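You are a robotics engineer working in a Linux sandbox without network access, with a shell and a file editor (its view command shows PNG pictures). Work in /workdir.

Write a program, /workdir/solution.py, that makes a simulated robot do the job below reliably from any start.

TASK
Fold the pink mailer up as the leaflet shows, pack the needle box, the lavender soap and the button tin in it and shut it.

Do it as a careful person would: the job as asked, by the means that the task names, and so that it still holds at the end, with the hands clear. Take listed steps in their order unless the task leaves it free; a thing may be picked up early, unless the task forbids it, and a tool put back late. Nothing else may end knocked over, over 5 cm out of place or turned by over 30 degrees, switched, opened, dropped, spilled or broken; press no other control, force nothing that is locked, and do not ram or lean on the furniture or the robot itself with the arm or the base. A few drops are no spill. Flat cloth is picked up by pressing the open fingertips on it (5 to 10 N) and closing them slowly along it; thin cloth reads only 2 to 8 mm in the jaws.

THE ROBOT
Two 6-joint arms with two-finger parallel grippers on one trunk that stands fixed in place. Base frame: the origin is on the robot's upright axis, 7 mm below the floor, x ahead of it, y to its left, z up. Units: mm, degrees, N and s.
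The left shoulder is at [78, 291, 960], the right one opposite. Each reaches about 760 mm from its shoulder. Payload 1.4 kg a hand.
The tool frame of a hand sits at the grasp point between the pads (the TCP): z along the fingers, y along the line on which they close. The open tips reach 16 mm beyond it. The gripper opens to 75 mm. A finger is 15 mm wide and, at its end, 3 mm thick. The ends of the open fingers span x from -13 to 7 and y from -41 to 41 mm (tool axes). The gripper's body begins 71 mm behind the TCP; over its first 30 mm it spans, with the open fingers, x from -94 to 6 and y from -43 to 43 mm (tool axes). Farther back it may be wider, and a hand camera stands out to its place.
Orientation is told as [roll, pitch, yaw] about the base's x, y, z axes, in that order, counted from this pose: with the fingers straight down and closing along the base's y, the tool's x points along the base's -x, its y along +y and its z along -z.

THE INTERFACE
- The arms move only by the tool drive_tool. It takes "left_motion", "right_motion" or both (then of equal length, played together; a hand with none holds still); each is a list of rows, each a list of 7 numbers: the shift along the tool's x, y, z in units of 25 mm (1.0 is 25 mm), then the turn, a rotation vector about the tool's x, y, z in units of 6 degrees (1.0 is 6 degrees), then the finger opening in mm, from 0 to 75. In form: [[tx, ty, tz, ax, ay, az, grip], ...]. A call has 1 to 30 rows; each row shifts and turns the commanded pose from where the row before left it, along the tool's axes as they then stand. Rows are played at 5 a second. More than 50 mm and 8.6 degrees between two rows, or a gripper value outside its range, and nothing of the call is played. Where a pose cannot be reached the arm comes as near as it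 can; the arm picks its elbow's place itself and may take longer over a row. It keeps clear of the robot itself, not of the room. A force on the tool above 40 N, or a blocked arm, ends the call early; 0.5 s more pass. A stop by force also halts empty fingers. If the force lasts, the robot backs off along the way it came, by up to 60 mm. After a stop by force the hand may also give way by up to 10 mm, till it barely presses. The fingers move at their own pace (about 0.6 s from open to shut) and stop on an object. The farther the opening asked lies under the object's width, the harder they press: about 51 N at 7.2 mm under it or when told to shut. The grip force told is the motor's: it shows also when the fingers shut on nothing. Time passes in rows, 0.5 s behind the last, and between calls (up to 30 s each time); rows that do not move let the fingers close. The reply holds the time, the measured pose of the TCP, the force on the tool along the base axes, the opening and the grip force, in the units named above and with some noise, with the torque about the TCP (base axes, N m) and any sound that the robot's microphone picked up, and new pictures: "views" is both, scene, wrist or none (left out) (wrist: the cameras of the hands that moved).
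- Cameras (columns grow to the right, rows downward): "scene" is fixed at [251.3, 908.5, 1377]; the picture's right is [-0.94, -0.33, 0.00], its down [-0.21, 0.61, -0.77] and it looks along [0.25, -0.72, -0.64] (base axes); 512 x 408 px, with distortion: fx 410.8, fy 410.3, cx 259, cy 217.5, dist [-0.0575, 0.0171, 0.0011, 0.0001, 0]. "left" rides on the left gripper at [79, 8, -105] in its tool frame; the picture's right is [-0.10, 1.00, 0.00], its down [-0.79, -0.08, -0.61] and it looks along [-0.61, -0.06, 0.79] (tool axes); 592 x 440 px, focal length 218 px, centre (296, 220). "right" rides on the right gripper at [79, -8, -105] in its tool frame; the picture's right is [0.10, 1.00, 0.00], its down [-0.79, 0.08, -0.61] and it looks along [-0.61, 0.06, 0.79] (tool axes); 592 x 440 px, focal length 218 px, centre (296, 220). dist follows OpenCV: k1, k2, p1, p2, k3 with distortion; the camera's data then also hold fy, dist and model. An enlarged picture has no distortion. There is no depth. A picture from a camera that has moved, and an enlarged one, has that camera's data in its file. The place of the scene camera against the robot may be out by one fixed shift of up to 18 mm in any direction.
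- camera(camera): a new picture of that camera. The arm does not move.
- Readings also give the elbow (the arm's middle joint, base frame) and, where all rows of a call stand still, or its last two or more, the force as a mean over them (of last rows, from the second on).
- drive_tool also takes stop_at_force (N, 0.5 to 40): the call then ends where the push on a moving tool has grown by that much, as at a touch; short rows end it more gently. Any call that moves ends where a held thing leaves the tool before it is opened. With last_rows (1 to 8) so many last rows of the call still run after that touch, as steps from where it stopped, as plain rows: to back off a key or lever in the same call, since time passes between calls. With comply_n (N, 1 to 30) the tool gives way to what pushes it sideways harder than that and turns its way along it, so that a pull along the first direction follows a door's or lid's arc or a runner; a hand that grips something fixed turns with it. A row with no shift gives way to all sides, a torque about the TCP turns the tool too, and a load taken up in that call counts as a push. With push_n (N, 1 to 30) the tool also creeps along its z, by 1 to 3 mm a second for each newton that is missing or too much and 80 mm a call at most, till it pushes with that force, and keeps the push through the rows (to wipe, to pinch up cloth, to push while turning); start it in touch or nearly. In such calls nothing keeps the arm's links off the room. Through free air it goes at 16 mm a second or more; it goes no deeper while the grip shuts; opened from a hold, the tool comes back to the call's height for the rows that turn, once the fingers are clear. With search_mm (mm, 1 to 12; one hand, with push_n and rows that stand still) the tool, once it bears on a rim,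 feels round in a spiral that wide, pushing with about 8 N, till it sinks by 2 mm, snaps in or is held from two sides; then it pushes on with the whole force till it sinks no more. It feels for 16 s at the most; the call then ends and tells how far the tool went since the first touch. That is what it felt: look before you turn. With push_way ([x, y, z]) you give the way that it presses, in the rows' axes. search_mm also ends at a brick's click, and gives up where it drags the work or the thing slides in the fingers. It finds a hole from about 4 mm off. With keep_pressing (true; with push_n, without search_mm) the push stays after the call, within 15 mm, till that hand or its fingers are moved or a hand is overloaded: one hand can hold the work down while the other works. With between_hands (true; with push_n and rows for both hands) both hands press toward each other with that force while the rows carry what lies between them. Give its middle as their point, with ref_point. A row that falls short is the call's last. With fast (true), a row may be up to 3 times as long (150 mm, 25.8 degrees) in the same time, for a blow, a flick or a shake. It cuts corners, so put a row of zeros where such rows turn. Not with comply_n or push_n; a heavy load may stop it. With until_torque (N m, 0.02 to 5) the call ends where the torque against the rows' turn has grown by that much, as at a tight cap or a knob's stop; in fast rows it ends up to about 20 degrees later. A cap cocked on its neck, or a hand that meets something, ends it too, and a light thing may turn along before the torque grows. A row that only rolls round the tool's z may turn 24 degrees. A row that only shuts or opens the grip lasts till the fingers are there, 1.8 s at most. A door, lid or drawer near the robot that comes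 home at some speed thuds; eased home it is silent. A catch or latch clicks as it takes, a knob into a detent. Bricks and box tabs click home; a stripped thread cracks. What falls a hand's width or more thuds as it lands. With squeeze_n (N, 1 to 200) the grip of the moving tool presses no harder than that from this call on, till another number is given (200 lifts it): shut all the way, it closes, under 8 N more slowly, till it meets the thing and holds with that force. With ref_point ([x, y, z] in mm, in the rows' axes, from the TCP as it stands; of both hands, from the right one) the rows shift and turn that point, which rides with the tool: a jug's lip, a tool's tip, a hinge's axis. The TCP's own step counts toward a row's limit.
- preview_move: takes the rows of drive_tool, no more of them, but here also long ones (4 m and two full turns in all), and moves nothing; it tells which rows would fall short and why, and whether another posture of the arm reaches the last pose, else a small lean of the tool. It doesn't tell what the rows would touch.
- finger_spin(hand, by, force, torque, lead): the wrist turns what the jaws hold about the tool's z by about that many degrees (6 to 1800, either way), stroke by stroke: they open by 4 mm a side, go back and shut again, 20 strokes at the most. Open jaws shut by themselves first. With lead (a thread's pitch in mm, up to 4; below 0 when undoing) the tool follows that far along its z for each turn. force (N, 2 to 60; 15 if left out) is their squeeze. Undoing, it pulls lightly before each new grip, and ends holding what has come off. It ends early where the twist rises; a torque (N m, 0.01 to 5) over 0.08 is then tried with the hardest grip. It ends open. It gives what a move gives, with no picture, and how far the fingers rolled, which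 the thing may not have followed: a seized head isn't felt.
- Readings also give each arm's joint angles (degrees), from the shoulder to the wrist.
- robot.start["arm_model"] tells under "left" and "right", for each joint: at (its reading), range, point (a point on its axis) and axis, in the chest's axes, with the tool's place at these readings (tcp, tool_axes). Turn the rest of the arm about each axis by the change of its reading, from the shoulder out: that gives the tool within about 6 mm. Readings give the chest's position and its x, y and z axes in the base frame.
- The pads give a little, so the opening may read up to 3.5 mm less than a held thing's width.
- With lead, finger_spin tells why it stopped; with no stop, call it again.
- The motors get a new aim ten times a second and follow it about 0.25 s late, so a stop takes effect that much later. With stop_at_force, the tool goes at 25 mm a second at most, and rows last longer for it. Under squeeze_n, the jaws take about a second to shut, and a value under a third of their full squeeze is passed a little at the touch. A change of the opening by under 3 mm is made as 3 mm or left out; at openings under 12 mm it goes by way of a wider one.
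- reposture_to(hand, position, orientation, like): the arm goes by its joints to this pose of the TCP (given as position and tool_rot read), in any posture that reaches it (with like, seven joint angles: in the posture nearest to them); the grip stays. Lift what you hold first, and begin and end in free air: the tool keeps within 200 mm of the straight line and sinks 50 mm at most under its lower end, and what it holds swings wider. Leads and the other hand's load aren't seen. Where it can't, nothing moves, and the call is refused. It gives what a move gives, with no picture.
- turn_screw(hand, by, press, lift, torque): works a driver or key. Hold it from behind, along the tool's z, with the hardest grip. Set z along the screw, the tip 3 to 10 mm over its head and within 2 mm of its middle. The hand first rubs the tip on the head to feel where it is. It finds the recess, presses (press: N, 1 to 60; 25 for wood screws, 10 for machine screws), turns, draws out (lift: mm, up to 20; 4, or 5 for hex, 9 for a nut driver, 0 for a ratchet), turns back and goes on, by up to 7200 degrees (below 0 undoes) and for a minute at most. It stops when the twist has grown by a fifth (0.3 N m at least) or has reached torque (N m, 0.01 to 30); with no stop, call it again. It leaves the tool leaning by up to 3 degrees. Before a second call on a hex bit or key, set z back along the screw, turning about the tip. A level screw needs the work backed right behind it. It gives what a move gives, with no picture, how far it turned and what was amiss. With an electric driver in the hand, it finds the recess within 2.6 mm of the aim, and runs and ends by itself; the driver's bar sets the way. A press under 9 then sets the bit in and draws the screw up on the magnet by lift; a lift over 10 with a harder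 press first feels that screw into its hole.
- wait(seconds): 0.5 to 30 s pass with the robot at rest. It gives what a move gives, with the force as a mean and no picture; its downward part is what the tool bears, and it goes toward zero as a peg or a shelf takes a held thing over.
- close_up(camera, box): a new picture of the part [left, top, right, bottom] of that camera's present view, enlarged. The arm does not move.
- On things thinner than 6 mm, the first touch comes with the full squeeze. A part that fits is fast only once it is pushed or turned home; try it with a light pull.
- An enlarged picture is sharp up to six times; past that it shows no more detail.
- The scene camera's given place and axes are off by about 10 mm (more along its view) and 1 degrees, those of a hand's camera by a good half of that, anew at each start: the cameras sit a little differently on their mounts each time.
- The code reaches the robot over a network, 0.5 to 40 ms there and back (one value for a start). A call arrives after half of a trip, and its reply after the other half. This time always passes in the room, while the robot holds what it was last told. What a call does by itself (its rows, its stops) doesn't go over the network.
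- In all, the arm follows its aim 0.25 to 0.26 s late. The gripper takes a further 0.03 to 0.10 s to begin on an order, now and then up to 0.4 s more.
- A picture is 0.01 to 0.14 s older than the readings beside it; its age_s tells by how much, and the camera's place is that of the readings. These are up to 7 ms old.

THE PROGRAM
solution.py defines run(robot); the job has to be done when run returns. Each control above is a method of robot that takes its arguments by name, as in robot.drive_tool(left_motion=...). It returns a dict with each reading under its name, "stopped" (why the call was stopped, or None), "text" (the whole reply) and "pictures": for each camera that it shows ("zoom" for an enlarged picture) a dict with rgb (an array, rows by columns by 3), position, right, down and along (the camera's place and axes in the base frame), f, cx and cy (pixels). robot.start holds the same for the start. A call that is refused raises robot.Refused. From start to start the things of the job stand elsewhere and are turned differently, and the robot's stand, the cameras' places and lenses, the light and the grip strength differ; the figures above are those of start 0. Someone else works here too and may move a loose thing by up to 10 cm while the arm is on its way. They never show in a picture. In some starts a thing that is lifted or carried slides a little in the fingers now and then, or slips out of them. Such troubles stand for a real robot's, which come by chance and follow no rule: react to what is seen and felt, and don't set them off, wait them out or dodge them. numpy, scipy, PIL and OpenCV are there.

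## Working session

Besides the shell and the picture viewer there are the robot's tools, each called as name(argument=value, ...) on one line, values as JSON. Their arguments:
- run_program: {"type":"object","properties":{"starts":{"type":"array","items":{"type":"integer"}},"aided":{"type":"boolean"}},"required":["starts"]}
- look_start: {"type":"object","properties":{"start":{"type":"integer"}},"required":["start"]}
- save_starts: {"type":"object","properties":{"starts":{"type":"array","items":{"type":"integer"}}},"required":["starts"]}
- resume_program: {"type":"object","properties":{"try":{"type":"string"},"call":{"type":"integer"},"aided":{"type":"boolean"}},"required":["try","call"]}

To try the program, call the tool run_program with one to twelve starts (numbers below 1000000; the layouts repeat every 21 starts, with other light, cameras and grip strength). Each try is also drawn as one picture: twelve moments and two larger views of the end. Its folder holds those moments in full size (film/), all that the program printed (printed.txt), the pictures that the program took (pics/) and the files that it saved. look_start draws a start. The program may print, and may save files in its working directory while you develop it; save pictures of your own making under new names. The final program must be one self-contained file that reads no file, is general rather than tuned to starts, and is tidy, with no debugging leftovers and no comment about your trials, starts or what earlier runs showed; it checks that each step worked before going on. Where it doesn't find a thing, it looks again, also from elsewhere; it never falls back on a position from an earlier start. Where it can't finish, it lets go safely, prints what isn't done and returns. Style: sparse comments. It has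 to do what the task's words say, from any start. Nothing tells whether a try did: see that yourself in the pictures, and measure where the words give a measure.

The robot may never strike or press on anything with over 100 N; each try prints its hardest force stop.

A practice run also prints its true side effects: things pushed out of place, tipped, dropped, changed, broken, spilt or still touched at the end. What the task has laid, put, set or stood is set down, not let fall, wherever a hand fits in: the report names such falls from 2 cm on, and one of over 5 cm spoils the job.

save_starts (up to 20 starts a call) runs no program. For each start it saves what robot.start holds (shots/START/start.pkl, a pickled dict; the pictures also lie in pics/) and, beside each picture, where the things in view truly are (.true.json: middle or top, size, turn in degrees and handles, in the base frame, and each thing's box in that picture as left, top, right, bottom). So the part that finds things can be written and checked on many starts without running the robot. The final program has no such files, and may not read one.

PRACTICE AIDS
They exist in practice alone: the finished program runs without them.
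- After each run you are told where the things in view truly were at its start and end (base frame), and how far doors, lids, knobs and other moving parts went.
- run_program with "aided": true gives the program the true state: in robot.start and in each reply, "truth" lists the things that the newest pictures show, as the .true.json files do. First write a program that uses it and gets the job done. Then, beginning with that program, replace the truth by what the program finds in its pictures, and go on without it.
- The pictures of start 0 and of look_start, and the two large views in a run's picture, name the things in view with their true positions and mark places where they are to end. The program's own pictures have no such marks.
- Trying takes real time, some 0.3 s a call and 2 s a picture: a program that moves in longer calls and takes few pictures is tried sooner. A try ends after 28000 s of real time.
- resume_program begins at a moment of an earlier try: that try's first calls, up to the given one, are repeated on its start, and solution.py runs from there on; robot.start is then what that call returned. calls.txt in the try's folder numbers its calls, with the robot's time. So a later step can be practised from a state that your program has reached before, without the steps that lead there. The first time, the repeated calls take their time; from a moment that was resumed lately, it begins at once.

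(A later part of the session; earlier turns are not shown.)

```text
Stopped: fold_front keeps failing. Not done: folding the mailer up, packing the needle box, packing the lavender soap, packing the button tin, shutting the mailer
DONE

start 183: the program ran to its end; ended at 1857 s after 811 calls; force stops 0; side effects: none; picture: runs/140_start183/film.png
truly, at the start (base frame, mm): pink mailer middle [299.0, 142.0, 736.0], turned -65.0 degrees; needle box middle [433.0, -287.0, 750.0], turned 162.0 degrees; pink mailer inside top [303.0, 143.0, 737.0], turned -65.0 degrees; lavender soap middle [398.0, -375.0, 751.0], turned 153.0 degrees; button tin middle [468.0, -199.0, 751.0], turned 158.0 degrees; pink mailer right front ear middle [266.0, -6.0, 736.0], turned to -0.0 degrees (shut 90.0, open 0.0); pink mailer right outer wall middle [356.0, 19.0, 736.0], turned to -0.0 degrees (shut 90.0, open 0.0); pink mailer front wall middle [215.0, 103.0, 736.0], turned to 0.0 degrees (shut 90.0, open 0.0); pink mailer right wall top middle [372.0, -17.0, 736.0], turned to 0.0 degrees (shut 90.0, open 0.0); pink mailer right inner wall middle [389.0, -53.0, 736.0], turned to 0.0 degrees (shut 90.0, open 0.0); pink mailer right back ear middle [433.0, 71.0, 736.0], turned to 0.0 degrees (shut 90.0, open 0.0); pink mailer back wall middle [384.0, 180.0, 736.0], turned to -0.0 degrees (shut 90.0, open 0.0); narrow cream board middle [433.0, -287.0, 738.0], turned 158.0 degrees; pink mailer left front ear middle [166.0, 212.0, 736.0], turned to -0.0 degrees (shut 90.0, open 0.0); pink mailer left outer wall middle [243.0, 264.0, 736.0], turned to -0.0 degrees (shut 90.0, open 0.0); pink mailer right lid wing middle [514.0, 115.0, 736.0], turned to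 0.0 degrees (shut 90.0, open 0.0)
truly, at the end (base frame, mm): pink mailer middle [418.0, 5.0, 736.0], turned -70.0 degrees; narrow cream board middle [434.0, -287.0, 738.0], turned 158.0 degrees; pink mailer left wall top middle [385.0, 94.0, 809.0], turned to 88.4 degrees (shut 90.0, open 0.0); pink mailer left outer wall middle [383.0, 98.0, 772.0], turned to 89.6 degrees (shut 90.0, open 0.0); pink mailer left lid wing middle [389.0, 88.0, 779.0], turned to 89.3 degrees (shut 90.0, open 0.0); pink mailer right wall top middle [451.0, -84.0, 809.0], turned to 89.3 degrees (shut 90.0, open 0.0); pink mailer right front ear middle [421.0, -95.0, 771.0], turned to 89.5 degrees (shut 90.0, open 0.0); pink mailer right outer wall middle [452.0, -87.0, 772.0], turned to 89.6 degrees (shut 90.0, open 0.0); pink mailer right inner wall middle [450.0, -80.0, 773.0], turned to 90.2 degrees (shut 90.0, open 0.0)
truly, parts that move: pink mailer right front ear turns from 90 (shut) to 0 (open) degrees: -0 at the start, -32.3 to 144 on the way, 89.5 at the end; pink mailer right outer wall turns from 90 (shut) to 0 (open) degrees: -0 at the start, -0 to 92.2 on the way, 89.6 at the end; pink mailer front wall turns from 90 (shut) to 0 (open) degrees: 0 at the start, 0 to 148.9 on the way, 89.4 at the end; pink mailer right wall top turns from 90 (shut) to 0 (open) degrees: 0 at the start, -2 to 92.9 on the way, 89.3 at the end; pink mailer right inner wall turns from 90 (shut) to 0 (open) degrees: 0 at the start, 0 to 132.6 on the way, 90.2 at the end; pink mailer right back ear turns from 90 (shut) to 0 (open) degrees: 0 at the start, -15.2 to 145.4 on the way, 89.5 at the end; pink mailer back wall turns from 90 (shut) to 0 (open) degrees: -0 at the start, -1 to 142.4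 on the way, 90.9 at the end; pink mailer left front ear turns from 90 (shut) to 0 (open) degrees: -0 at the start, -34.8 to 144.4 on the way, 89.5 at the end
The mailer is folded, packed and shut.
DONE

start 186: the program ran to its end; ended at 2135 s after 936 calls; force stops 0; side effects: none; picture: runs/140_start186/film.png
truly, at the start (base frame, mm): pink mailer middle [460.0, 276.0, 738.0], turned -99.0 degrees; needle box middle [513.0, -128.0, 753.0], turned -97.0 degrees; pink mailer inside top [464.0, 276.0, 740.0], turned -99.0 degrees; lavender soap middle [606.0, -147.0, 753.0], turned -106.0 degrees; button tin middle [420.0, -110.0, 753.0], turned -101.0 degrees; pink mailer front wall middle [369.0, 291.0, 738.0], turned to 0.0 degrees (shut 90.0, open 0.0); pink mailer right front ear middle [351.0, 172.0, 738.0], turned to -0.0 degrees (shut 90.0, open 0.0); pink mailer right outer wall middle [439.0, 143.0, 738.0], turned to -0.0 degrees (shut 90.0, open 0.0); pink mailer right wall top middle [433.0, 104.0, 738.0], turned to 0.0 degrees (shut 90.0, open 0.0); pink mailer left front ear middle [389.0, 409.0, 738.0], turned to -0.0 degrees (shut 90.0, open 0.0); pink mailer right inner wall middle [427.0, 65.0, 738.0], turned to 0.0 degrees (shut 90.0, open 0.0); pink mailer back wall middle [552.0, 262.0, 738.0], turned to -0.0 degrees (shut 90.0, open 0.0); pink mailer right back ear middle [532.0, 143.0, 738.0], turned to 0.0 degrees (shut 90.0, open 0.0); pink mailer left outer wall middle [481.0, 410.0, 738.0], turned to -0.0 degrees (shut 90.0, open 0.0); pink mailer left wall top middle [488.0, 449.0, 738.0], turned to 0.0 degrees (shut 90.0, open 0.0); pink mailer left back ear middle [570.0, 381.0, 738.0], turned to 0.0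 degrees (shut 90.0, open 0.0)
truly, at the end (base frame, mm): pink mailer middle [396.0, 101.0, 738.0], turned -79.0 degrees; pink mailer left wall top middle [378.0, 194.0, 811.0], turned to 93.1 degrees (shut 90.0, open 0.0); pink mailer left outer wall middle [378.0, 197.0, 775.0], turned to 89.6 degrees (shut 90.0, open 0.0); pink mailer left lid wing middle [382.0, 185.0, 782.0], turned to 92.4 degrees (shut 90.0, open 0.0); pink mailer left inner wall middle [379.0, 190.0, 775.0], turned to 86.3 degrees (shut 90.0, open 0.0); pink mailer lid middle [396.0, 101.0, 809.0], turned to 91.4 degrees (shut 90.0, open 0.0); pink mailer front wall middle [340.0, 90.0, 775.0], turned to 89.3 degrees (shut 90.0, open 0.0); pink mailer tuck flap middle [343.0, 91.0, 774.0], turned to 88.3 degrees (shut 90.0, open 0.0); pink mailer back wall middle [451.0, 111.0, 775.0], turned to 91.0 degrees (shut 90.0, open 0.0); narrow cream board middle [513.0, -128.0, 741.0], turned -101.0 degrees
truly, parts that move: pink mailer front wall turns from 90 (shut) to 0 (open) degrees: 0 at the start, 0 to 150.4 on the way, 89.3 at the end; pink mailer right front ear turns from 90 (shut) to 0 (open) degrees: -0 at the start, -39.4 to 143.8 on the way, 89.5 at the end; pink mailer right outer wall turns from 90 (shut) to 0 (open) degrees: -0 at the start, -2 to 92.9 on the way, 89.6 at the end; pink mailer right wall top turns from 90 (shut) to 0 (open) degrees: 0 at the start, -0.1 to 94.1 on the way, 90.6 at the end; pink mailer left front ear turns from 90 (shut) to 0 (open) degrees: -0 at the start, -40.6 to 143.5 on the way, 89.5 at the end; pink mailer right inner wall turns from 90 (shut) to 0 (open) degrees: 0 at the start, 0 to 130 on the way, 88.9 at the end; pink mailer back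 wall turns from 90 (shut) to 0 (open) degrees: -0 at the start, -1.1 to 145.5 on the way, 91 at the end; pink mailer right back ear turns from 90 (shut) to 0 (open) degrees: 0 at the start, -24.2 to 145.4 on the way, 89.5 at the end
The mailer is folded, packed and shut.
DONE

start 168: the program ran to its end; ended at 1834 s after 828 calls; force stops 0; side effects: none; picture: runs/140_start168/film.png
truly, at the start (base frame, mm): pink mailer middle [424.0, 273.0, 735.0], turned -23.0 degrees; needle box middle [448.0, -164.0, 750.0], turned -107.0 degrees; pink mailer inside top [425.0, 276.0, 737.0], turned -23.0 degrees; lavender soap middle [536.0, -198.0, 750.0], turned -116.0 degrees; button tin middle [359.0, -130.0, 750.0], turned -111.0 degrees; pink mailer left front ear middle [278.0, 235.0, 735.0], turned to -0.0 degrees (shut 90.0, open 0.0); pink mailer front wall middle [388.0, 187.0, 735.0], turned to 0.0 degrees (shut 90.0, open 0.0); pink mailer left outer wall middle [299.0, 325.0, 735.0], turned to -0.0 degrees (shut 90.0, open 0.0); pink mailer left wall top middle [263.0, 341.0, 735.0], turned to 0.0 degrees (shut 90.0, open 0.0); pink mailer left inner wall middle [227.0, 356.0, 735.0], turned to 0.0 degrees (shut 90.0, open 0.0); pink mailer right front ear middle [499.0, 142.0, 735.0], turned to -0.0 degrees (shut 90.0, open 0.0); pink mailer left back ear middle [349.0, 404.0, 735.0], turned to 0.0 degrees (shut 90.0, open 0.0); pink mailer back wall middle [460.0, 359.0, 735.0], turned to -0.0 degrees (shut 90.0, open 0.0); pink mailer right outer wall middle [548.0, 220.0, 735.0], turned to -0.0 degrees (shut 90.0, open 0.0); pink mailer right wall top middle [585.0, 205.0, 735.0], turned to 0.0 degrees (shut 90.0, open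 0.0); pink mailer right back ear middle [570.0, 311.0, 735.0], turned to 0.0 degrees (shut 90.0, open 0.0)
truly, at the end (base frame, mm): pink mailer left wall top middle [372.0, 174.0, 808.0], turned to 93.0 degrees (shut 90.0, open 0.0); pink mailer left outer wall middle [371.0, 177.0, 772.0], turned to 89.6 degrees (shut 90.0, open 0.0); pink mailer left lid wing middle [375.0, 166.0, 779.0], turned to 91.2 degrees (shut 90.0, open 0.0); pink mailer left inner wall middle [372.0, 170.0, 772.0], turned to 86.4 degrees (shut 90.0, open 0.0); narrow cream board middle [448.0, -164.0, 738.0], turned -111.0 degrees; pink mailer lid middle [390.0, 80.0, 806.0], turned to 91.4 degrees (shut 90.0, open 0.0); pink mailer back wall middle [444.0, 91.0, 772.0], turned to 91.0 degrees (shut 90.0, open 0.0); pink mailer front wall middle [334.0, 70.0, 771.0], turned to 89.3 degrees (shut 90.0, open 0.0); pink mailer tuck flap middle [336.0, 70.0, 771.0], turned to 88.3 degrees (shut 90.0, open 0.0)
truly, parts that move: pink mailer left front ear turns from 90 (shut) to 0 (open) degrees: -0 at the start, -44.6 to 144.6 on the way, 89.5 at the end; pink mailer front wall turns from 90 (shut) to 0 (open) degrees: 0 at the start, 0 to 151.6 on the way, 89.3 at the end; pink mailer left outer wall turns from 90 (shut) to 0 (open) degrees: -0 at the start, -0 to 90.3 on the way, 89.6 at the end; pink mailer left wall top turns from 90 (shut) to 0 (open) degrees: 0 at the start, -0.8 to 94.1 on the way, 93 at the end; pink mailer left inner wall turns from 90 (shut) to 0 (open) degrees: 0 at the start, -0.3 to 132.5 on the way, 86.4 at the end; pink mailer right front ear turns from 90 (shut) to 0 (open) degrees: -0 at the start, -44.6 to 144.4 on the way, 89.5 at the end; pink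 mailer left back ear turns from 90 (shut) to 0 (open) degrees: 0 at the start, -19.1 to 144 on the way, 89.5 at the end; pink mailer back wall turns from 90 (shut) to 0 (open) degrees: -0 at the start, -1.3 to 143.6 on the way, 91 at the end
The mailer is folded, packed and shut.
DONE
```

```bash
cd /workdir; ./lg.sh 140 182 | cut -c1-220 | head -120; python3 exp/tuckstat.py 140 | cut -c1-200
```

```text
--- runs/140_start182
 calibrate 0.61 0.82|bias [-6.5 -0.5 -1.9] -0.0 [324.5 325.5 747.1] y-72.0 things [0.7 -0.5 -0.9] -0 [3.9 -0.9 -3.7] -0 [-0.2 -0.2 2.1] -82|B [365 230 -20] 17 2|S [332 372 -43] 22 l|== 44 [354, 378] y-47 |S [369 228 -18]
>> start_lid plan 17 l sunk4 == 121 lid=14
>> start_front plan 2 l sunk3 == 141 [383, 230] y-12 t6 front=6 back=6 lid=9 ~ front=20(6) back=-0(6) fe-=6(0)
>> fold_front plan 5 r sunk0 == 162 [383, 230] y-12 t7 ~ front=18(6) back=0(6) fe-=11(0) fe+=9(0)
>> fold_front plan 5 r sunk0 == 183 [383, 230] y-12 t7 ~ front=18(6) back=0(7) fe-=12(0) fe+=9(0)
>> fold_front B None -1 69|plan 5 r sunk0 == 204 ~ front=17(6) back=0(7) fe-=13(0) fe+=9(0)
>> fold_front B None -1 89|plan 5 r sunk1 == 225 [383, 230] y-12 t8 back=7 ~ front=18(6) back=0(7) fe-=13(0) fe+=11(0)
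>> fold_front B None -1 109|plan 5 r sunk0 == 246 front=9 ~ front=21(9) back=0(8) fe-=13(-0) fe+=11(0)
>> fold_front B None -1 129|plan 5 r sunk1 == 267 [383, 232] y-11 t8 front=35 ~ front=46(35) back=0(8) fe-=11(-0) fe+=10(0)
>> fold_front B None -2 149|plan 4 r sunk0 == 287 [389, 239] y-8 t8 front=82 fe-=-7 fe+=-7 ~ front=66(82) back=-0(8) fe-=8(-7) fe+=4(-7)|WRONG|Stopped: fold_front keeps failing Not done: folding the mailer up, packing th
140/154 l g0.8 e-4,-3,1   w50 27/115 | g1.2 e-3,1,1    w50 62/122 | g1.0 e-3,1,-1   w50 62/124 | g1.0 e-3,-5,-6  w68 70/104
140/159 l g0.8 e0,-10,-1  w52 32/115 | g1.9 e-0,-7,-5  w50 73/115 | g1.0 e0,-8,-6   w50 73/115 | g1.0 e1,-6,-7   w68 69/104
140/164 l g0.6 e-0,-3,1   w48 25/119 | g0.6 e-1,-1,-2  w51 64/124 | g1.0 e-0,-3,-4  w51 64/124 | g1.0 e1,0,-3    w67 64/107
140/166 l g0.6 e-1,-2,-1  w49 29/121 | g0.5 e-1,1,0    w50 64/125 | g1.0 e-1,-1,-0  w50 64/125 | g1.0 e-0,-5,-8  w69 72/103
140/168 l g0.8 e-1,-5,0   w51 33/117 | g1.2 e-0,-2,-3  w50 71/121 | g1.0 e0,-4,-4   w50 71/121 | g1.0 e1,-5,-4   w67 71/104
140/170 l g0.8 e-1,-6,-0  w51 28/117 | g1.4 e-1,1,0    w51 62/126 | g1.0 e-0,-1,-1  w51 62/126 | g1.0 e-0,-4,-5  w67 67/106
140/171 l g0.6 e-3,-2,0   w50 26/120 | g0.9 e-3,0,-1   w50 63/125 | g1.0 e-2,-1,-2  w50 63/125 | g1.0 e-2,-3,-5  w68 68/105
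140/174 l g0.8 e-1,-2,3   w48 25/120 | g1.3 e-0,-1,-1  w50 67/120 | g1.0 e-0,-2,-3  w50 67/120 | g1.0 e-1,1,-4   w68 67/105
140/178 l g0.9 e2,-7,-1   w51 35/112 | g1.6 e3,-2,-2   w52 72/109 | g1.0 e3,-3,-2   w51 72/109 | g1.0 e0,-7,-6   w68 74/102
140/183 l g0.7 e-3,-4,1   w51 30/117 | g1.1 e-2,2,-2   w49 68/125 | g1.0 e-2,-0,-3  w49 68/125 | g1.0 e-1,-3,-6  w68 72/103
140/186 l g0.8 e-1,-3,-0  w52 29/118 | g1.1 e-1,-2,-1  w49 66/123 | g1.0 e-0,-3,-2  w49 66/123 | g1.0 e-1,-5,-5  w68 69/105
```

View /workdir/runs/140_start182/film.png

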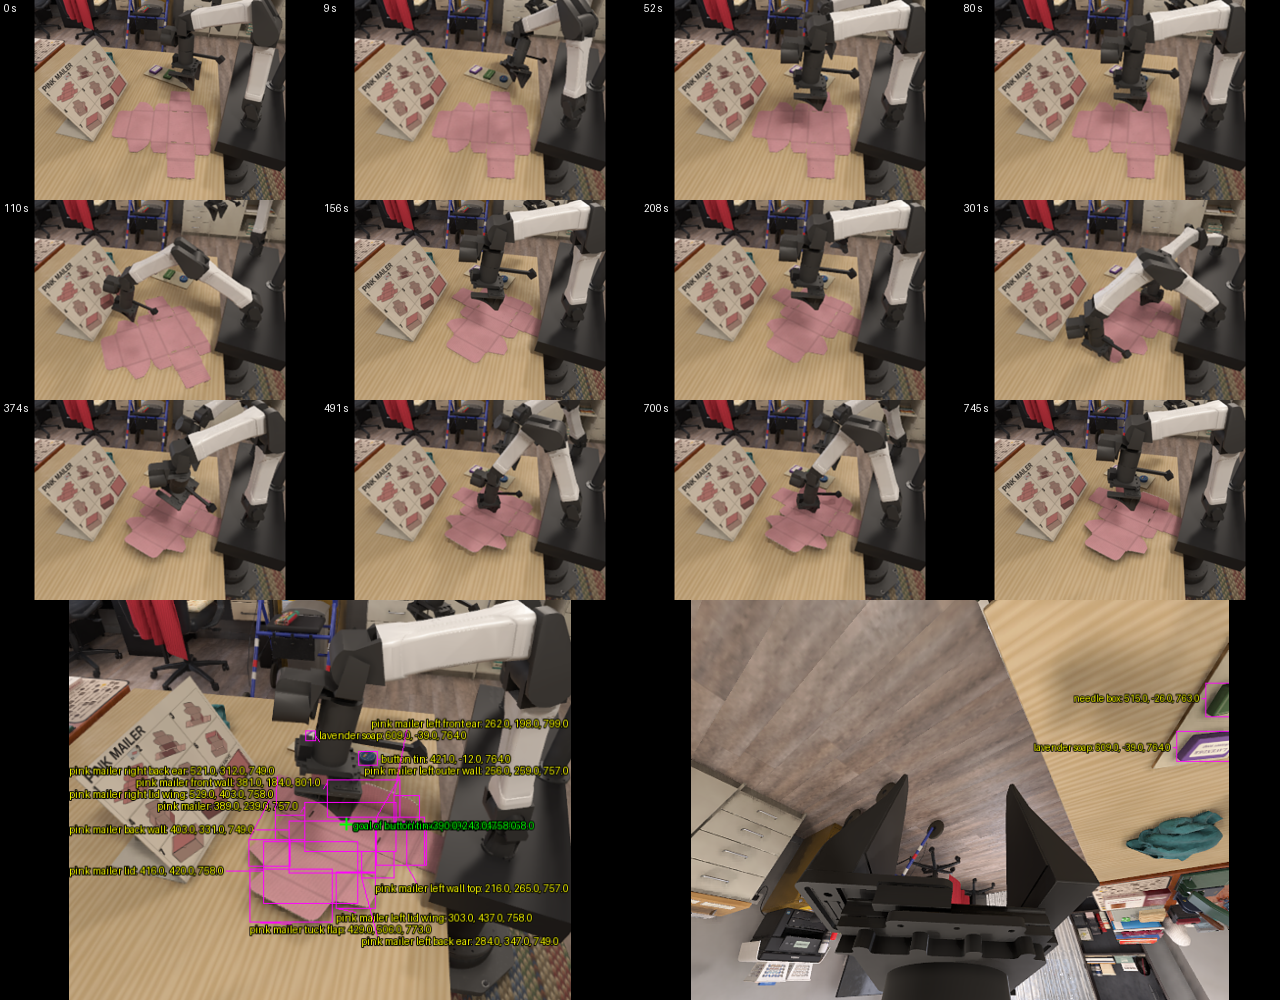

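```bash
cd /workdir; grep -n -A70 ">> start_front" runs/140_start182/log.txt | cut -c1-230 | head -110
```

```text
13:>> start_front plan 2 left sunk3 == 141 [383, 230, 755] y-12 t6 front=6 back=6 lid=9 ~ front=20(6) back=-0(6) fe-=6(0)
14->> fold_front plan 5 right sunk0 == 162 [383, 230, 755] y-12 t7  ~ front=18(6) back=0(6) fe-=11(0) fe+=9(0)
15->> fold_front plan 5 right sunk0 == 183 [383, 230, 756] y-12 t7  ~ front=18(6) back=0(7) fe-=12(0) fe+=9(0)
16->> fold_front    best pose None -1 69
17-plan 5 right sunk0 == 204  ~ front=17(6) back=0(7) fe-=13(0) fe+=9(0)
18->> fold_front    best pose None -1 89
19-plan 5 right sunk1 == 225 [383, 230, 756] y-12 t8 back=7 ~ front=18(6) back=0(7) fe-=13(0) fe+=11(0)
20->> fold_front    best pose None -1 109
21-plan 5 right sunk0 == 246 front=9 ~ front=21(9) back=0(8) fe-=13(-0) fe+=11(0)
22->> fold_front    best pose None -1 129
23-plan 5 right sunk1 == 267 [383, 232, 757] y-11 t8 front=35 ~ front=46(35) back=0(8) fe-=11(-0) fe+=10(0)
24->> fold_front    best pose None -2 149
25-plan 4 right sunk0 == 287 [389, 239, 757] y-8 t8 front=82 fe-=-7 fe+=-7 ~ front=66(82) back=-0(8) fe-=8(-7) fe+=4(-7)
26-WRONG
27-Stopped: fold_front keeps failing. Not done: folding the mailer up, packing the needle box, packing the lavender soap, packing the button tin, shutting the mailer
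28-DONE
```

```bash
cd /workdir && sed -n 1,135p src/70_job.py
```

```text
# ---------------------------------------------------------------- the job

FLOOR_SPOTS = [(0, 0), (45, 0), (-45, 0), (0, -35), (70, -35), (-70, -35)]
SQUARE = vec(400, 20, -85)  # a pose in which most steps are in easy reach


def crosswise(mailer):
    """A pose in which the lid is in easy reach, too."""
    return vec(390, 80, -30) if cos(mailer.yaw) > -0.2 else vec(390, 80, -150)


def angles(start, end, step=18):
    return np.linspace(start, end, int(abs(end - start) / step) + 2)


def lid_edges():
    return [(('wing', s), (s * 100, 229.4), (s * 0.34, 0.94)) for s in (-1, 1)]


def far_pins(mailer, side):
    return pins(mailer, [(-side * u, -5) for u in (50, 65, 25)], 18)


def side_folds(side, values):
    return dict(zip(side_panels(side), values))


class Job(Hands):
    shut = False

    def pry(self, arm, path):
        """Feel for the table beside a flat panel, then lift the panel by its edge."""
        self.rig.move(arm, path[1], dict(push=-9 * Z, rows=4))
        path = [dict(point, at=point['at'] + (arm.tip - arm.aim[0] + 1) * Z) for point in path]
        inward = unit(path[2]['push'] * [1, 1, 0])
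        self.rig.move(arm, dict(path[1], push=-2.5 * Z, rows=2), dict(at=path[1]['at'] + 8 * inward, step=3),
                      dict(push=path[2]['push'] + inward - 3.5 * Z, rows=3))
        self.rig.move(arm, *path[2:-1], dict(rows=5))
        self.note(arm, '.top')  # DEBUG
        self.rig.move(arm, path[-1])

    def shove(self, arm, path, release):
        """Fold a crease as far as a stroke goes, dwell there and ease back by some of its points."""
        self.guide(arm, path[1:] + [dict(path[-1], rows=14)])
        self.rig.move(arm, *[dict(point, push=0 * Z, step=20) for point in path[::-1][:release + 1]])

    def bring_near(self):
        """Push the flat blank to where both hands reach it."""
        for _ in range(3):
            if self.attempt(self.arrange, lid_prying, crosswise(self.mailer), EASY - 6):
                break
        for arm in self.rig.arms:
            self.park(arm)

    def start_lid(self):
        self.pry(*self.prepare(lid_prying, crosswise(self.mailer)))
        self.look({'lid': 16})

    def start_front(self):
        def recipe(mailer):
            bowed = mailer.folded({'back': 10, 'lid': mailer['lid'] + 16})
            shapes = [mailer] + [bowed.tipped(angle).folded({'front': angle}) for angle in angles(0, 57)]
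            return ([shoving(shapes, edge, 1, step=20, reach=34) for edge in lid_edges()],
                    pins(mailer, [(u, -108) for u in (30, -30, 70, -70)]))

        self.shove(*self.prepare(recipe, crosswise(self.mailer), 16), 9)
        self.look({'front': 18})

    def fold_front(self):
        def recipe(mailer):
            shapes = [mailer.folded({'front': angle}) for angle in angles(mailer['front'], 161)]
            return ([shoving(shapes[:-3], ('front', (u, -129.3), (0, -1)), 4) + poking(shapes[-4:], 'front', (u, -114), 4)[2:]
                     for u in (-28, 28)], pins(mailer, [(u, 26) for u in (0, 30, -30)], 27))

        self.shove(*self.prepare(recipe, crosswise(self.mailer), 24), 4)
        self.look({'front': 84})

    def stand_lid(self):
        """Take the lid by its tuck flap and bend it up, so that it stays high enough to be taken by a wing."""
        def recipe(mailer):
            back, lid = mailer['back'], mailer['lid']
            folds = [*np.linspace((lid, max(48 - back - lid, 0)), (117 - back, -15), 6), (117 - back, -15), (64 - back, 0)]
            shapes = [mailer.folded({'lid': lid, 'tuck': tuck}) for lid, tuck in folds]
            return ([leading(shapes, ('tuck', (s * 55, 284), (s * 0.3, 1)), steady=100, ease=45, first=mailer) for s in (-1, 1)],
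                    pins(mailer, FLOOR_SPOTS, 24))

        arm, path = self.prepare(recipe, crosswise(self.mailer), 20)
        self.guide(arm, path[1:], squeeze_n=30)
        self.look({'lid': 50 - self.mailer['back'] / 2, 'tuck': 0})

    def fold_back(self):
        """Take the lid by a wing and press the back wall right down with it, which also bends the lid aside."""
        def recipe(mailer):
            backs = [*np.linspace(mailer['back'], 151, 7), 151, 125, 95]
            slants = np.interp(range(10), [0, 1, 6, 9], [mailer['back'] + mailer['lid'], 76, 66, 58])
            shapes = [mailer.folded(dict(back=back, lid=slant - back, front=62)) for back, slant in zip(backs, slants)]
            strokes = [leading(shapes, (('wing', s), (s * 108, 203), (s * 0.6, 0.8))) for s in (-1, 1)]
            for points in strokes:
                for point, shape, force in zip(points[2:], shapes, (0, 3, 4, 5, 6, 7, 8, 8, 0, 0)):
                    point['push'] = force * shape.on('back', 0, 0)[1][:, 2]
                points[9]['rows'] = 14
            return strokes, pins(shapes[0], [(u, -28) for u in (0, 45, -45)], 27)

        arm, path = self.prepare(recipe, vec(400, 60, -112))
        self.guide(arm, path[1:10], squeeze_n=40)
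        self.rig.move(arm, *path[10:])
        self.look({'back': 72, 'lid': -35})

    def fold_ear(self, wall, side):
        """Fold an ear in, or part of the way where one hand does not reach all of it."""
        def stroke(mailer, end, toll):
            first, *onward = angles(max(mailer[ear] + 5, 26), end, 25)
            folds = [(first, mailer[wall]), *[(angle, 86) for angle in (*onward, end)], (0.82 * end, 88), (0.63 * end, 93)]
            shapes = [mailer.folded(dict(zip((ear, wall), fold))) for fold in folds]
            points = leading(shapes, (ear, (side * 130, v * 100), (side * 0.6, v)), 32, 36, steady=6, ease=50, first=mailer)
            points[-5].update(rows=12, toll=toll)
            return points

        def recipe(mailer):
            spots = (40, 0), (65, 0), (15, 0), (70, 30), (70, -30), (130, 0), (-150, 0), (-215, -10)
            stages = [(end, toll) for end, toll in ((146, 0), (98, 14), (76, 24)) if end > 2 * mailer[ear] + 20]
            return [stroke(mailer, *stage) for stage in stages], pins(mailer, spots * vec(-side, 1), 20)

        ear, v = (wall + ' ear', side), 1 if wall == 'back' else -1
        arm, path = self.prepare(recipe, SQUARE, 30)
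        self.guide(arm, path[1:], squeeze_n=8)
        self.look({ear: 0.86 * path[-1]['shape'][ear], wall: 79 - 5 * v})

    def start_side(self, side):
        def recipe(mailer):
            shapes = [mailer.folded(side_folds(side, (0, angle, 0))) for angle in (0, 2, 18, 36, 54, 72)]
            return ([prying(shapes, (('inner', side), (side * 251, 0), (side, 0)), 9)],
                    pins(mailer, [(side * u, -15) for u in (0, 50, -50)], 26))

        self.pry(*self.prepare(recipe, SQUARE, 22))
```

```bash
cd /workdir && for r in 133 135 137 139 140; do for f in runs/${r}_start*/log.txt; do echo -n "$(basename $(dirname $f)) "; grep -A3 ">> start_front" $f | tr '\n' ' ' | sed 's/>> fold_front/|FF/; s/>> stand_lid.*//; s/>> fold_back.*//; s/>> start_front//; s/  */ /g' | cut -c1-230; echo; done; done 2>/dev/null | grep -v '^$' | sed 's/plan [0-9]* //g; s/\[[0-9, -]*\]//g' | cut -c1-190
```

```text
133_start93 
135_start93 
137_start126  left sunk2 == 127  y-32 front=21 lid=16 |FF right sunk0 == 149  y-31 front=84 fe-=-13 fe+=-13 
137_start128  left sunk-1 == 143  y-43 front=16 |FF right sunk0 == 166  y-42 front=89 fe-=-36 fe+=-36 ~ fe+=-31(-36) 
137_start129  left sunk2 == 129  y-31 t1 front=21 lid=15 |FF right sunk1 == 150  y-30 front=86 fe-=-24 fe+=-24 
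137_start131  right sunk1 == 136  y-143 front=21 lid=14 |FF left sunk-1 == 158  y-143 front=87 fe-=-31 fe+=-31 ~ fe+=-26(-31) 
137_start132  left sunk-0 == 137  y-20 t1 front=20 lid=16 |FF right sunk-0 == 159  y-19 front=85 fe-=-19 fe+=-19 
137_start133  left sunk-1 == 131  y-54 front=20 |FF best pose  5 1 shift [364. 210. -29.] 15 left == 142  y-32 lid=16 
137_start135  left sunk2 == 116  y-32 front=22 lid=15 |FF right sunk3 == 137 front=87 fe-=-31 fe+=-31 
137_start136  left sunk0 == 178  y-35 front=22 lid=16 |FF right sunk1 == 199  y-34 front=84 fe-=-16 fe+=-16 
137_start140  left sunk-2 == 162  y-46 t7 front=14 back=7 lid=15 ~ front=28(14) back=-1(7) fe+=10(0) |FF best pose  5 1 shift [367. 261. -22.] 26 left == 174  y-27 t7 ~ front=29(15) back=-0(
137_start141  left sunk-2 == 117  y-65 front=20 |FF best pose  5 1 shift [379. 144. -30.] 27 right == 127  y-35 lid=17 
137_start144  left sunk-0 == 145  y-46 front=20 lid=16 |FF right sunk1 == 167  y-45 front=85 fe-=-19 fe+=-18 
137_start146  left sunk1 == 159  y-39 front=22 lid=15 |FF right sunk2 == 180  y-39 front=85 fe-=-18 fe+=-17 
139_start140  left sunk-0 == 140  y-35 t13 front=10 back=13 ~ front=35(10) back=-0(13) fe+=14(0) WRONG |FF right sunk2 == 162 q0.43 ~ front=33(10) back=-0(13) fe+=15(0) WRONG 
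139_start148  left sunk1 == 131  y-47 t1 front=22 lid=15 |FF right sunk2 == 155  y-46 front=87 fe-=-29 fe+=-29 
139_start151  right sunk0 == 115  y-146 front=20 lid=15 |FF left sunk-3 == 137  y-146 t1 front=86 fe-=-27 fe+=-27 
139_start152  right sunk0 == 132  y-143 t2 front=18 back=2 lid=16 |FF left sunk-2 == 154  y-143 t3 front=86 fe-=-24 fe+=-25 ~ back=-2(3) 
139_start154  left sunk0 == 129  y-54 front=20 |FF best pose  5 1 shift [362. 207. -28.] 15 left == 140  y-32 lid=16 
139_start155  right sunk2 == 132  y-148 front=22 lid=15 |FF left sunk2 == 154 front=86 fe-=-25 fe+=-25 
139_start158  right sunk2 == 110  y-150 t3 front=16 back=3 lid=16 ~ front=23(16) back=-2(3) |FF left sunk1 == 132  y-150 t4 front=86 fe-=-26 fe+=-26 ~ back=-3(4) 
139_start159  right sunk1 == 115  y-138 front=21 lid=15 |FF left sunk2 == 138  y-138 front=87 fe-=-26 
139_start160  left sunk-0 == 127  y-37 front=22 lid=16 |FF right sunk-0 == 149  y-36 front=85 fe-=-19 fe+=-18 
139_start163  best pose  2 1 shift [ 388. 149. -172.] 17 left == 116  y-177 right sunk-0 == 134  y-176 front=22 lid=17 
139_start164  left sunk-1 == 129  y-37 front=22 lid=16 |FF right sunk2 == 150  y-36 front=86 fe-=-25 fe+=-24 
139_start166  left sunk2 == 158  y-44 front=22 lid=15 |FF right sunk1 == 179  y-43 front=87 fe-=-27 fe+=-27 
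140_start154  left sunk1 == 131 front=19 |FF best pose  5 1 shift [359. 208. -29.] 12 left == 142  y-34 lid=16 
140_start159  right sunk1 == 115  y-138 front=20 lid=15 |FF left sunk2 == 138  y-139 front=87 fe-=-25 
140_start164  left sunk-1 == 129  y-37 front=22 lid=15 |FF right sunk2 == 150  y-36 front=86 fe-=-25 fe+=-25 
140_start166  left sunk2 == 158  y-43 front=21 lid=15 |FF right sunk-0 == 179  y-42 front=87 fe-=-27 fe+=-26 
140_start168  left sunk0 == 126  y-30 t1 front=21 lid=15 |FF right sunk-1 == 147  y-30 front=85 fe-=-20 fe+=-20 
140_start170  left sunk-3 == 139  y-50 front=20 |FF best pose  5 2 shift [322. 300. -49.] 1 left == 152  y-53 
140_start171  left sunk2 == 129  y-33 front=21 lid=16 |FF right sunk-0 == 152  y-31 front=86 fe-=-25 fe+=-24 
140_start174  left sunk0 == 137  y-19 t1 front=19 lid=16 t-=-2 i-=-2 |FF right sunk1 == 158  y-19 front=84 fe-=-12 fe+=-12 
140_start178  left sunk1 == 196  y-34 front=21 |FF right sunk-1 == 217 front=84 lid=16 fe-=-12 fe+=-12 
140_start182  left sunk3 == 141  y-12 t6 front=6 back=6 lid=9 ~ front=20(6) back=-0(6) fe-=6(0) |FF right sunk0 == 162  y-12 t7 ~ front=18(6) back=0(6) fe-=11(0) fe+=9(0) >> fold_front right
140_start183  left sunk-2 == 119  y-65 front=19 |FF best pose  5 1 shift [363. 127. -30.] 24 right == 129  y-34 
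140_start186  left sunk0 == 145  y-46 front=20 lid=15 |FF right sunk-0 == 166  y-46 front=84 fe-=-17 fe+=-16 ~ fe-=-10(-17) 
```

```bash
cd /workdir && sed -n 400,491p src/70_job.py; grep -n -A28 "^def shoving" src/55_strokes.py; grep -n -A22 "^def prying" src/55_strokes.py
```

```text
        self.look({'lid': felt, 'tuck': 180 - felt})
        if self.mailer['lid'] > 81:
            self.mailer['lid'], self.shut = felt, felt >= 87

    def to_do(self):
        """The steps that the mailer's present state calls for, the most urgent first."""
        mailer = self.mailer
        if not (mailer.rolled(1) or mailer.rolled(-1)):
            if mailer['back'] < 25 and mailer['back'] + mailer['lid'] < 9:
                yield self.start_lid,
            if mailer['front'] < 11:
                yield self.start_front,
            if mailer['front'] < (74 if mailer['back'] < 25 else 62):
                yield self.fold_front,
            if mailer['back'] < 54:
                yield self.stand_lid if mailer['back'] + mailer['lid'] < 38 else self.fold_back,
        for side, wall in itertools.product((1, -1), ('front', 'back')):
            if mailer[wall + ' ear', side] < 60 and mailer['outer', side] < 25:
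                yield self.fold_ear, wall, side
        for side in 1, -1:
            outer, top, inner = (mailer[crease] for crease in side_panels(side)[:3])
            if outer + top + inner < 15:
                yield self.start_side, side
            if not mailer.rolled(side):
                if top + inner > 95:
                    yield self.open_side, side
                yield self.raise_side if outer < 32 or top + inner < 40 else self.roll_side, side
        for thing in self.table.things:
            if not thing.packed:
                yield self.pack, thing
        if mailer['tuck'] < 42:
            yield self.fold_tuck,
        for side in 1, -1:
            if mailer['wing', side] < 80:
                yield self.start_wing if mailer['wing', side] < 35 else self.fold_wing, side
        if not self.shut:
            yield self.raise_lid if mailer['lid'] < -8 else self.tuck_in if mailer['lid'] < 72 else self.press_lid,

    def undone(self):
        return (['folding the mailer up'] * (not self.mailer.walled)
                + [f'packing the {thing.name}' for thing in self.table.things if not thing.packed] + ['shutting the mailer'])

    def work(self):
        attempts = collections.Counter()
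        while task := next(self.to_do(), None):
            self.failures = attempts[task]
            self.planner.caution *= bool(self.failures)
            attempts[task] += 1
            if self.failures > 6:
                raise Trouble(f'{task[0].__name__} keeps failing')
            print('>>', task[0].__name__, *[getattr(x, 'name', x) for x in task[1:]], end=' ')  # DEBUG
            self.attempt(*task)


def lid_prying(mailer):
    shapes = [mailer.folded({'lid': angle}) for angle in (0, 1, 16, 32, 48)]
    return [prying(shapes, ('tuck', (u, 307.5), (0, 1)), 8.5) for u in (-40, 40)], pins(mailer, FLOOR_SPOTS, 26)


def lid_tucking(mailer):
    lid, tuck = mailer['lid'], mailer['tuck']
    points = [tucking(mailer, max(lid, least), angle, force=force) for least, angle, force in (
        (11, 76, 2), (14, 92, 3), (18, 108, 3), (24, 120, 3), (36, 123, 3), (46, 125, 3), (55, 125, 3), (63, 122, 3))]
    points += [lowering(mailer, *values) for values in ((65, 14, 68, (3.2, 4.2)), (78, 8, 75, (1.4, 4.6)), (90, 8, 75, (0, 4.5)))]
    return [[tucking(mailer, lid, tuck, 22), tucking(mailer, lid, tuck), *points]], ridge_pins(mailer, force=15, manner=on_flat)


def set_up(rig, count, blank=None):
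    """Survey the place round the flat blank with some pictures from each hand; returns the job."""
    for _ in range(3):
        try:
            return Job(rig, *survey(rig, blank or discover(rig), things_to_pack(), count))
        except Trouble as trouble:
            blank, last = None, trouble
            print('TROUBLE', trouble)  # DEBUG
    raise last


def run(robot):
    rig, job = Rig(robot), None
    try:
        job = set_up(rig, 4)
        job.note_survey()  # DEBUG
        job.bring_near()
        job = set_up(rig, 9, job.mailer)
        job.note_survey()  # DEBUG
        job.work()
        print('The mailer is folded, packed and shut.')
    except (Trouble, robot.Refused) as trouble:
        print(f'Stopped: {trouble}. Not done:', ', '.join(job.undone()) if job else 'the whole job')
    if job:
        job.finish()
44:def shoving(shapes, edge, force, **more):
45-    """A stroke that pushes a panel on through some shapes."""
46-    return [behind(shapes[0], edge, gap=12, **more)] + [
47-        behind(shape, edge, force * min(i, 1), -8 * (i < 2), **more) for i, shape in enumerate(shapes)]
48-
49-
50-def poking(shapes, panel, spot, force):
51-    """A stroke that pushes a panel on through some shapes with the very fingertips."""
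52-    def point(shape, gap, push):
53-        place, axes = shape.on(panel, *spot)
54-        way = axes[:, 2] * np.sign(force)
55-        return dict(at=lambda tools: place - way * (thickness(tools, way) + CARD / 2 + gap), shape=shape,
56-                    push=push * way, step=10)
57-
58-    return [point(shapes[0], 14, 0)] + [point(shape, 1, abs(force) * min(i, 1)) for i, shape in enumerate(shapes)]
59-
60-
61-def prodding(shapes, place):
62-    """A stroke that pushes the finished tray through some poses by a spot on a wall."""
63-    return [dict(point, steady=10) for point in poking(shapes, *place, 1) + poking(shapes[-1:], *place, 1)[::-1]]
64-
65-
66-def beside(shape, edge, out, up=-CARD / 2, **more):
67-    """A stroke's point with the upright fingers' flat side toward the edge of a panel."""
68-    place, outward, _ = rim(shape, edge)
69-    level = shape.way(*edge[2])
70-    options = np.vstack([attitude(-Z, np.cross(Z, level * side)) @ spin(Y, np.arange(-30, 31, 5)) for side in (-1, 1)])
71-    return dict(at=lambda tools: place + 3 * level + out * outward + (up + 7 * abs(tools[..., 2:, 0])) * Z, shape=shape,
72-                options=options, wish=lambda tools: (tools[..., 2, 0] / 0.25) ** 2, **{'steady': 100, 'step': 12, **more})
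75:def prying(shapes, edge, force):
76-    """A stroke that presses against the edge of a flat panel and so lifts it."""
77-    lifting = [beside(shape, edge, 0, -1, push=-force * rim(shape, edge)[1], touch=[edge[0]]) for shape in shapes[1:]]
78-    return [beside(shapes[0], edge, 14, 22), beside(shapes[0], edge, 8), *lifting, beside(shapes[-1], edge, 15, 0, push=0 * Z)]
79-
80-
81-def nudging(shapes, edge):
82-    """A stroke that pushes the flat blank by an edge through some poses."""
83-    pushing = [beside(shape, edge, 0, push=-3 * Z - 2 * shape.way(*edge[2]), touch=NAMES, steady=10) for shape in shapes]
84-    return [beside(shapes[0], edge, 18, 22), beside(shapes[0], edge, 14), *pushing,
85-            beside(shapes[-1], edge, 8, 4, push=0 * Z, rows=3), beside(shapes[-1], edge, 14, 25)]
86-
87-
88-def dragging(shapes, spot):
89-    """A stroke that draws the mailer through some places, unturned, with the upright fingertips pressed on its floor."""
90-    def point(shape, height, push):
91-        return dict(at=shape.at(*spot, height), push=push, shape=shape, steady=900, step=10, rows=2,
92-                    wish=lambda tools: (angle_to(tools[..., 2], -Z) / 7) ** 2)
93-
94-    drawing = [point(shape, 0, 2.5 * unit(shapes[-1].centre - shapes[0].centre) - 6 * Z) for shape in shapes]
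95-    return [point(shapes[0], 25, 0 * Z), point(shapes[0], 0, -6 * Z), *drawing,
96-            point(shapes[-1], 0, -5 * Z), point(shapes[-1], 25, 0 * Z)]
97-
```

```bash
cd /workdir && ls runs/140_start182 | head -50 | tr '\n' ' '; echo; sed -n 1,14p runs/140_start182/log.txt | cut -c1-300; sed -n 120,143p runs/140_start182/calls.txt | cut -c1-260; cat exp/full.py | head -40
```

```text
105.state 121.state 141.state 162.state 183.state 204.state 225.state 246.state 267.state 287.state 34.state 44.state 54.state calls.txt film film.png log.txt look0044.pkl look0044.views look0054.pkl look0054.views look0121.pkl look0121.views look0141.pkl look0141.views look0162.pkl look0162.views look0183.pkl look0183.views look0204.pkl look0204.views look0225.pkl look0225.views look0246.pkl look0246.views look0267.pkl look0267.views look0287.pkl look0287.views pics printed.txt solution.py survey0034.views survey0105.views 
   calibrate 0.61 0.82
   bias [-6.5 -0.5 -1.9] -0.0 [324.5 325.5 747.1] y-72.0  things [ 0.7 -0.5 -0.9] -0 [ 3.9 -0.9 -3.7] -0 [-0.2 -0.2  2.1] -82
== state 34 call 34
   best pose [365 230 -20] 17 2
   shift [332. 372. -43.] 22 left
== 44 [354, 378, 749] y-47 
   shift [369. 228. -18.] 18 left
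== 54 [380, 231, 749] y-11 
plan 18 left    calibrate 0.77 0.87
   bias [-20.    5.3  -0.6] 0.9 [360.  236.3 748.4] y-10.1  things [ 1.8  1.  -0.8] -0 [ 3.3  0.8 -2.2] -0 [1.7 0.3 2.9] -83
== state 105 call 105
>> start_lid plan 17 left sunk4 == 121 lid=14
>> start_front plan 2 left sunk3 == 141 [383, 230, 755] y-12 t6 front=6 back=6 lid=9 ~ front=20(6) back=-0(6) fe-=6(0)
>> fold_front plan 5 right sunk0 == 162 [383, 230, 755] y-12 t7  ~ front=18(6) back=0(6) fe-=11(0) fe+=9(0)
120 319.2 s camera
121 319.3 s close_up
122 333.0 s drive_tool
123 334.5 s drive_tool
124 335.4 s drive_tool
125 344.0 s drive_tool
126 344.7 s drive_tool
127 345.6 s drive_tool
128 346.8 s drive_tool
129 348.1 s drive_tool
130 349.4 s drive_tool
131 350.7 s drive_tool
132 352.4 s drive_tool
133 355.7 s drive_tool
134 360.6 s drive_tool
135 362.1 s drive_tool
136 369.1 s drive_tool
137 369.8 s drive_tool
138 374.4 s drive_tool
139 374.4 s camera
140 374.4 s camera
141 374.5 s close_up
142 391.7 s drive_tool
143 392.6 s drive_tool
for n in 'roll_side','tuck_in','fold_wing': loud(n)
run=logged(run)
```

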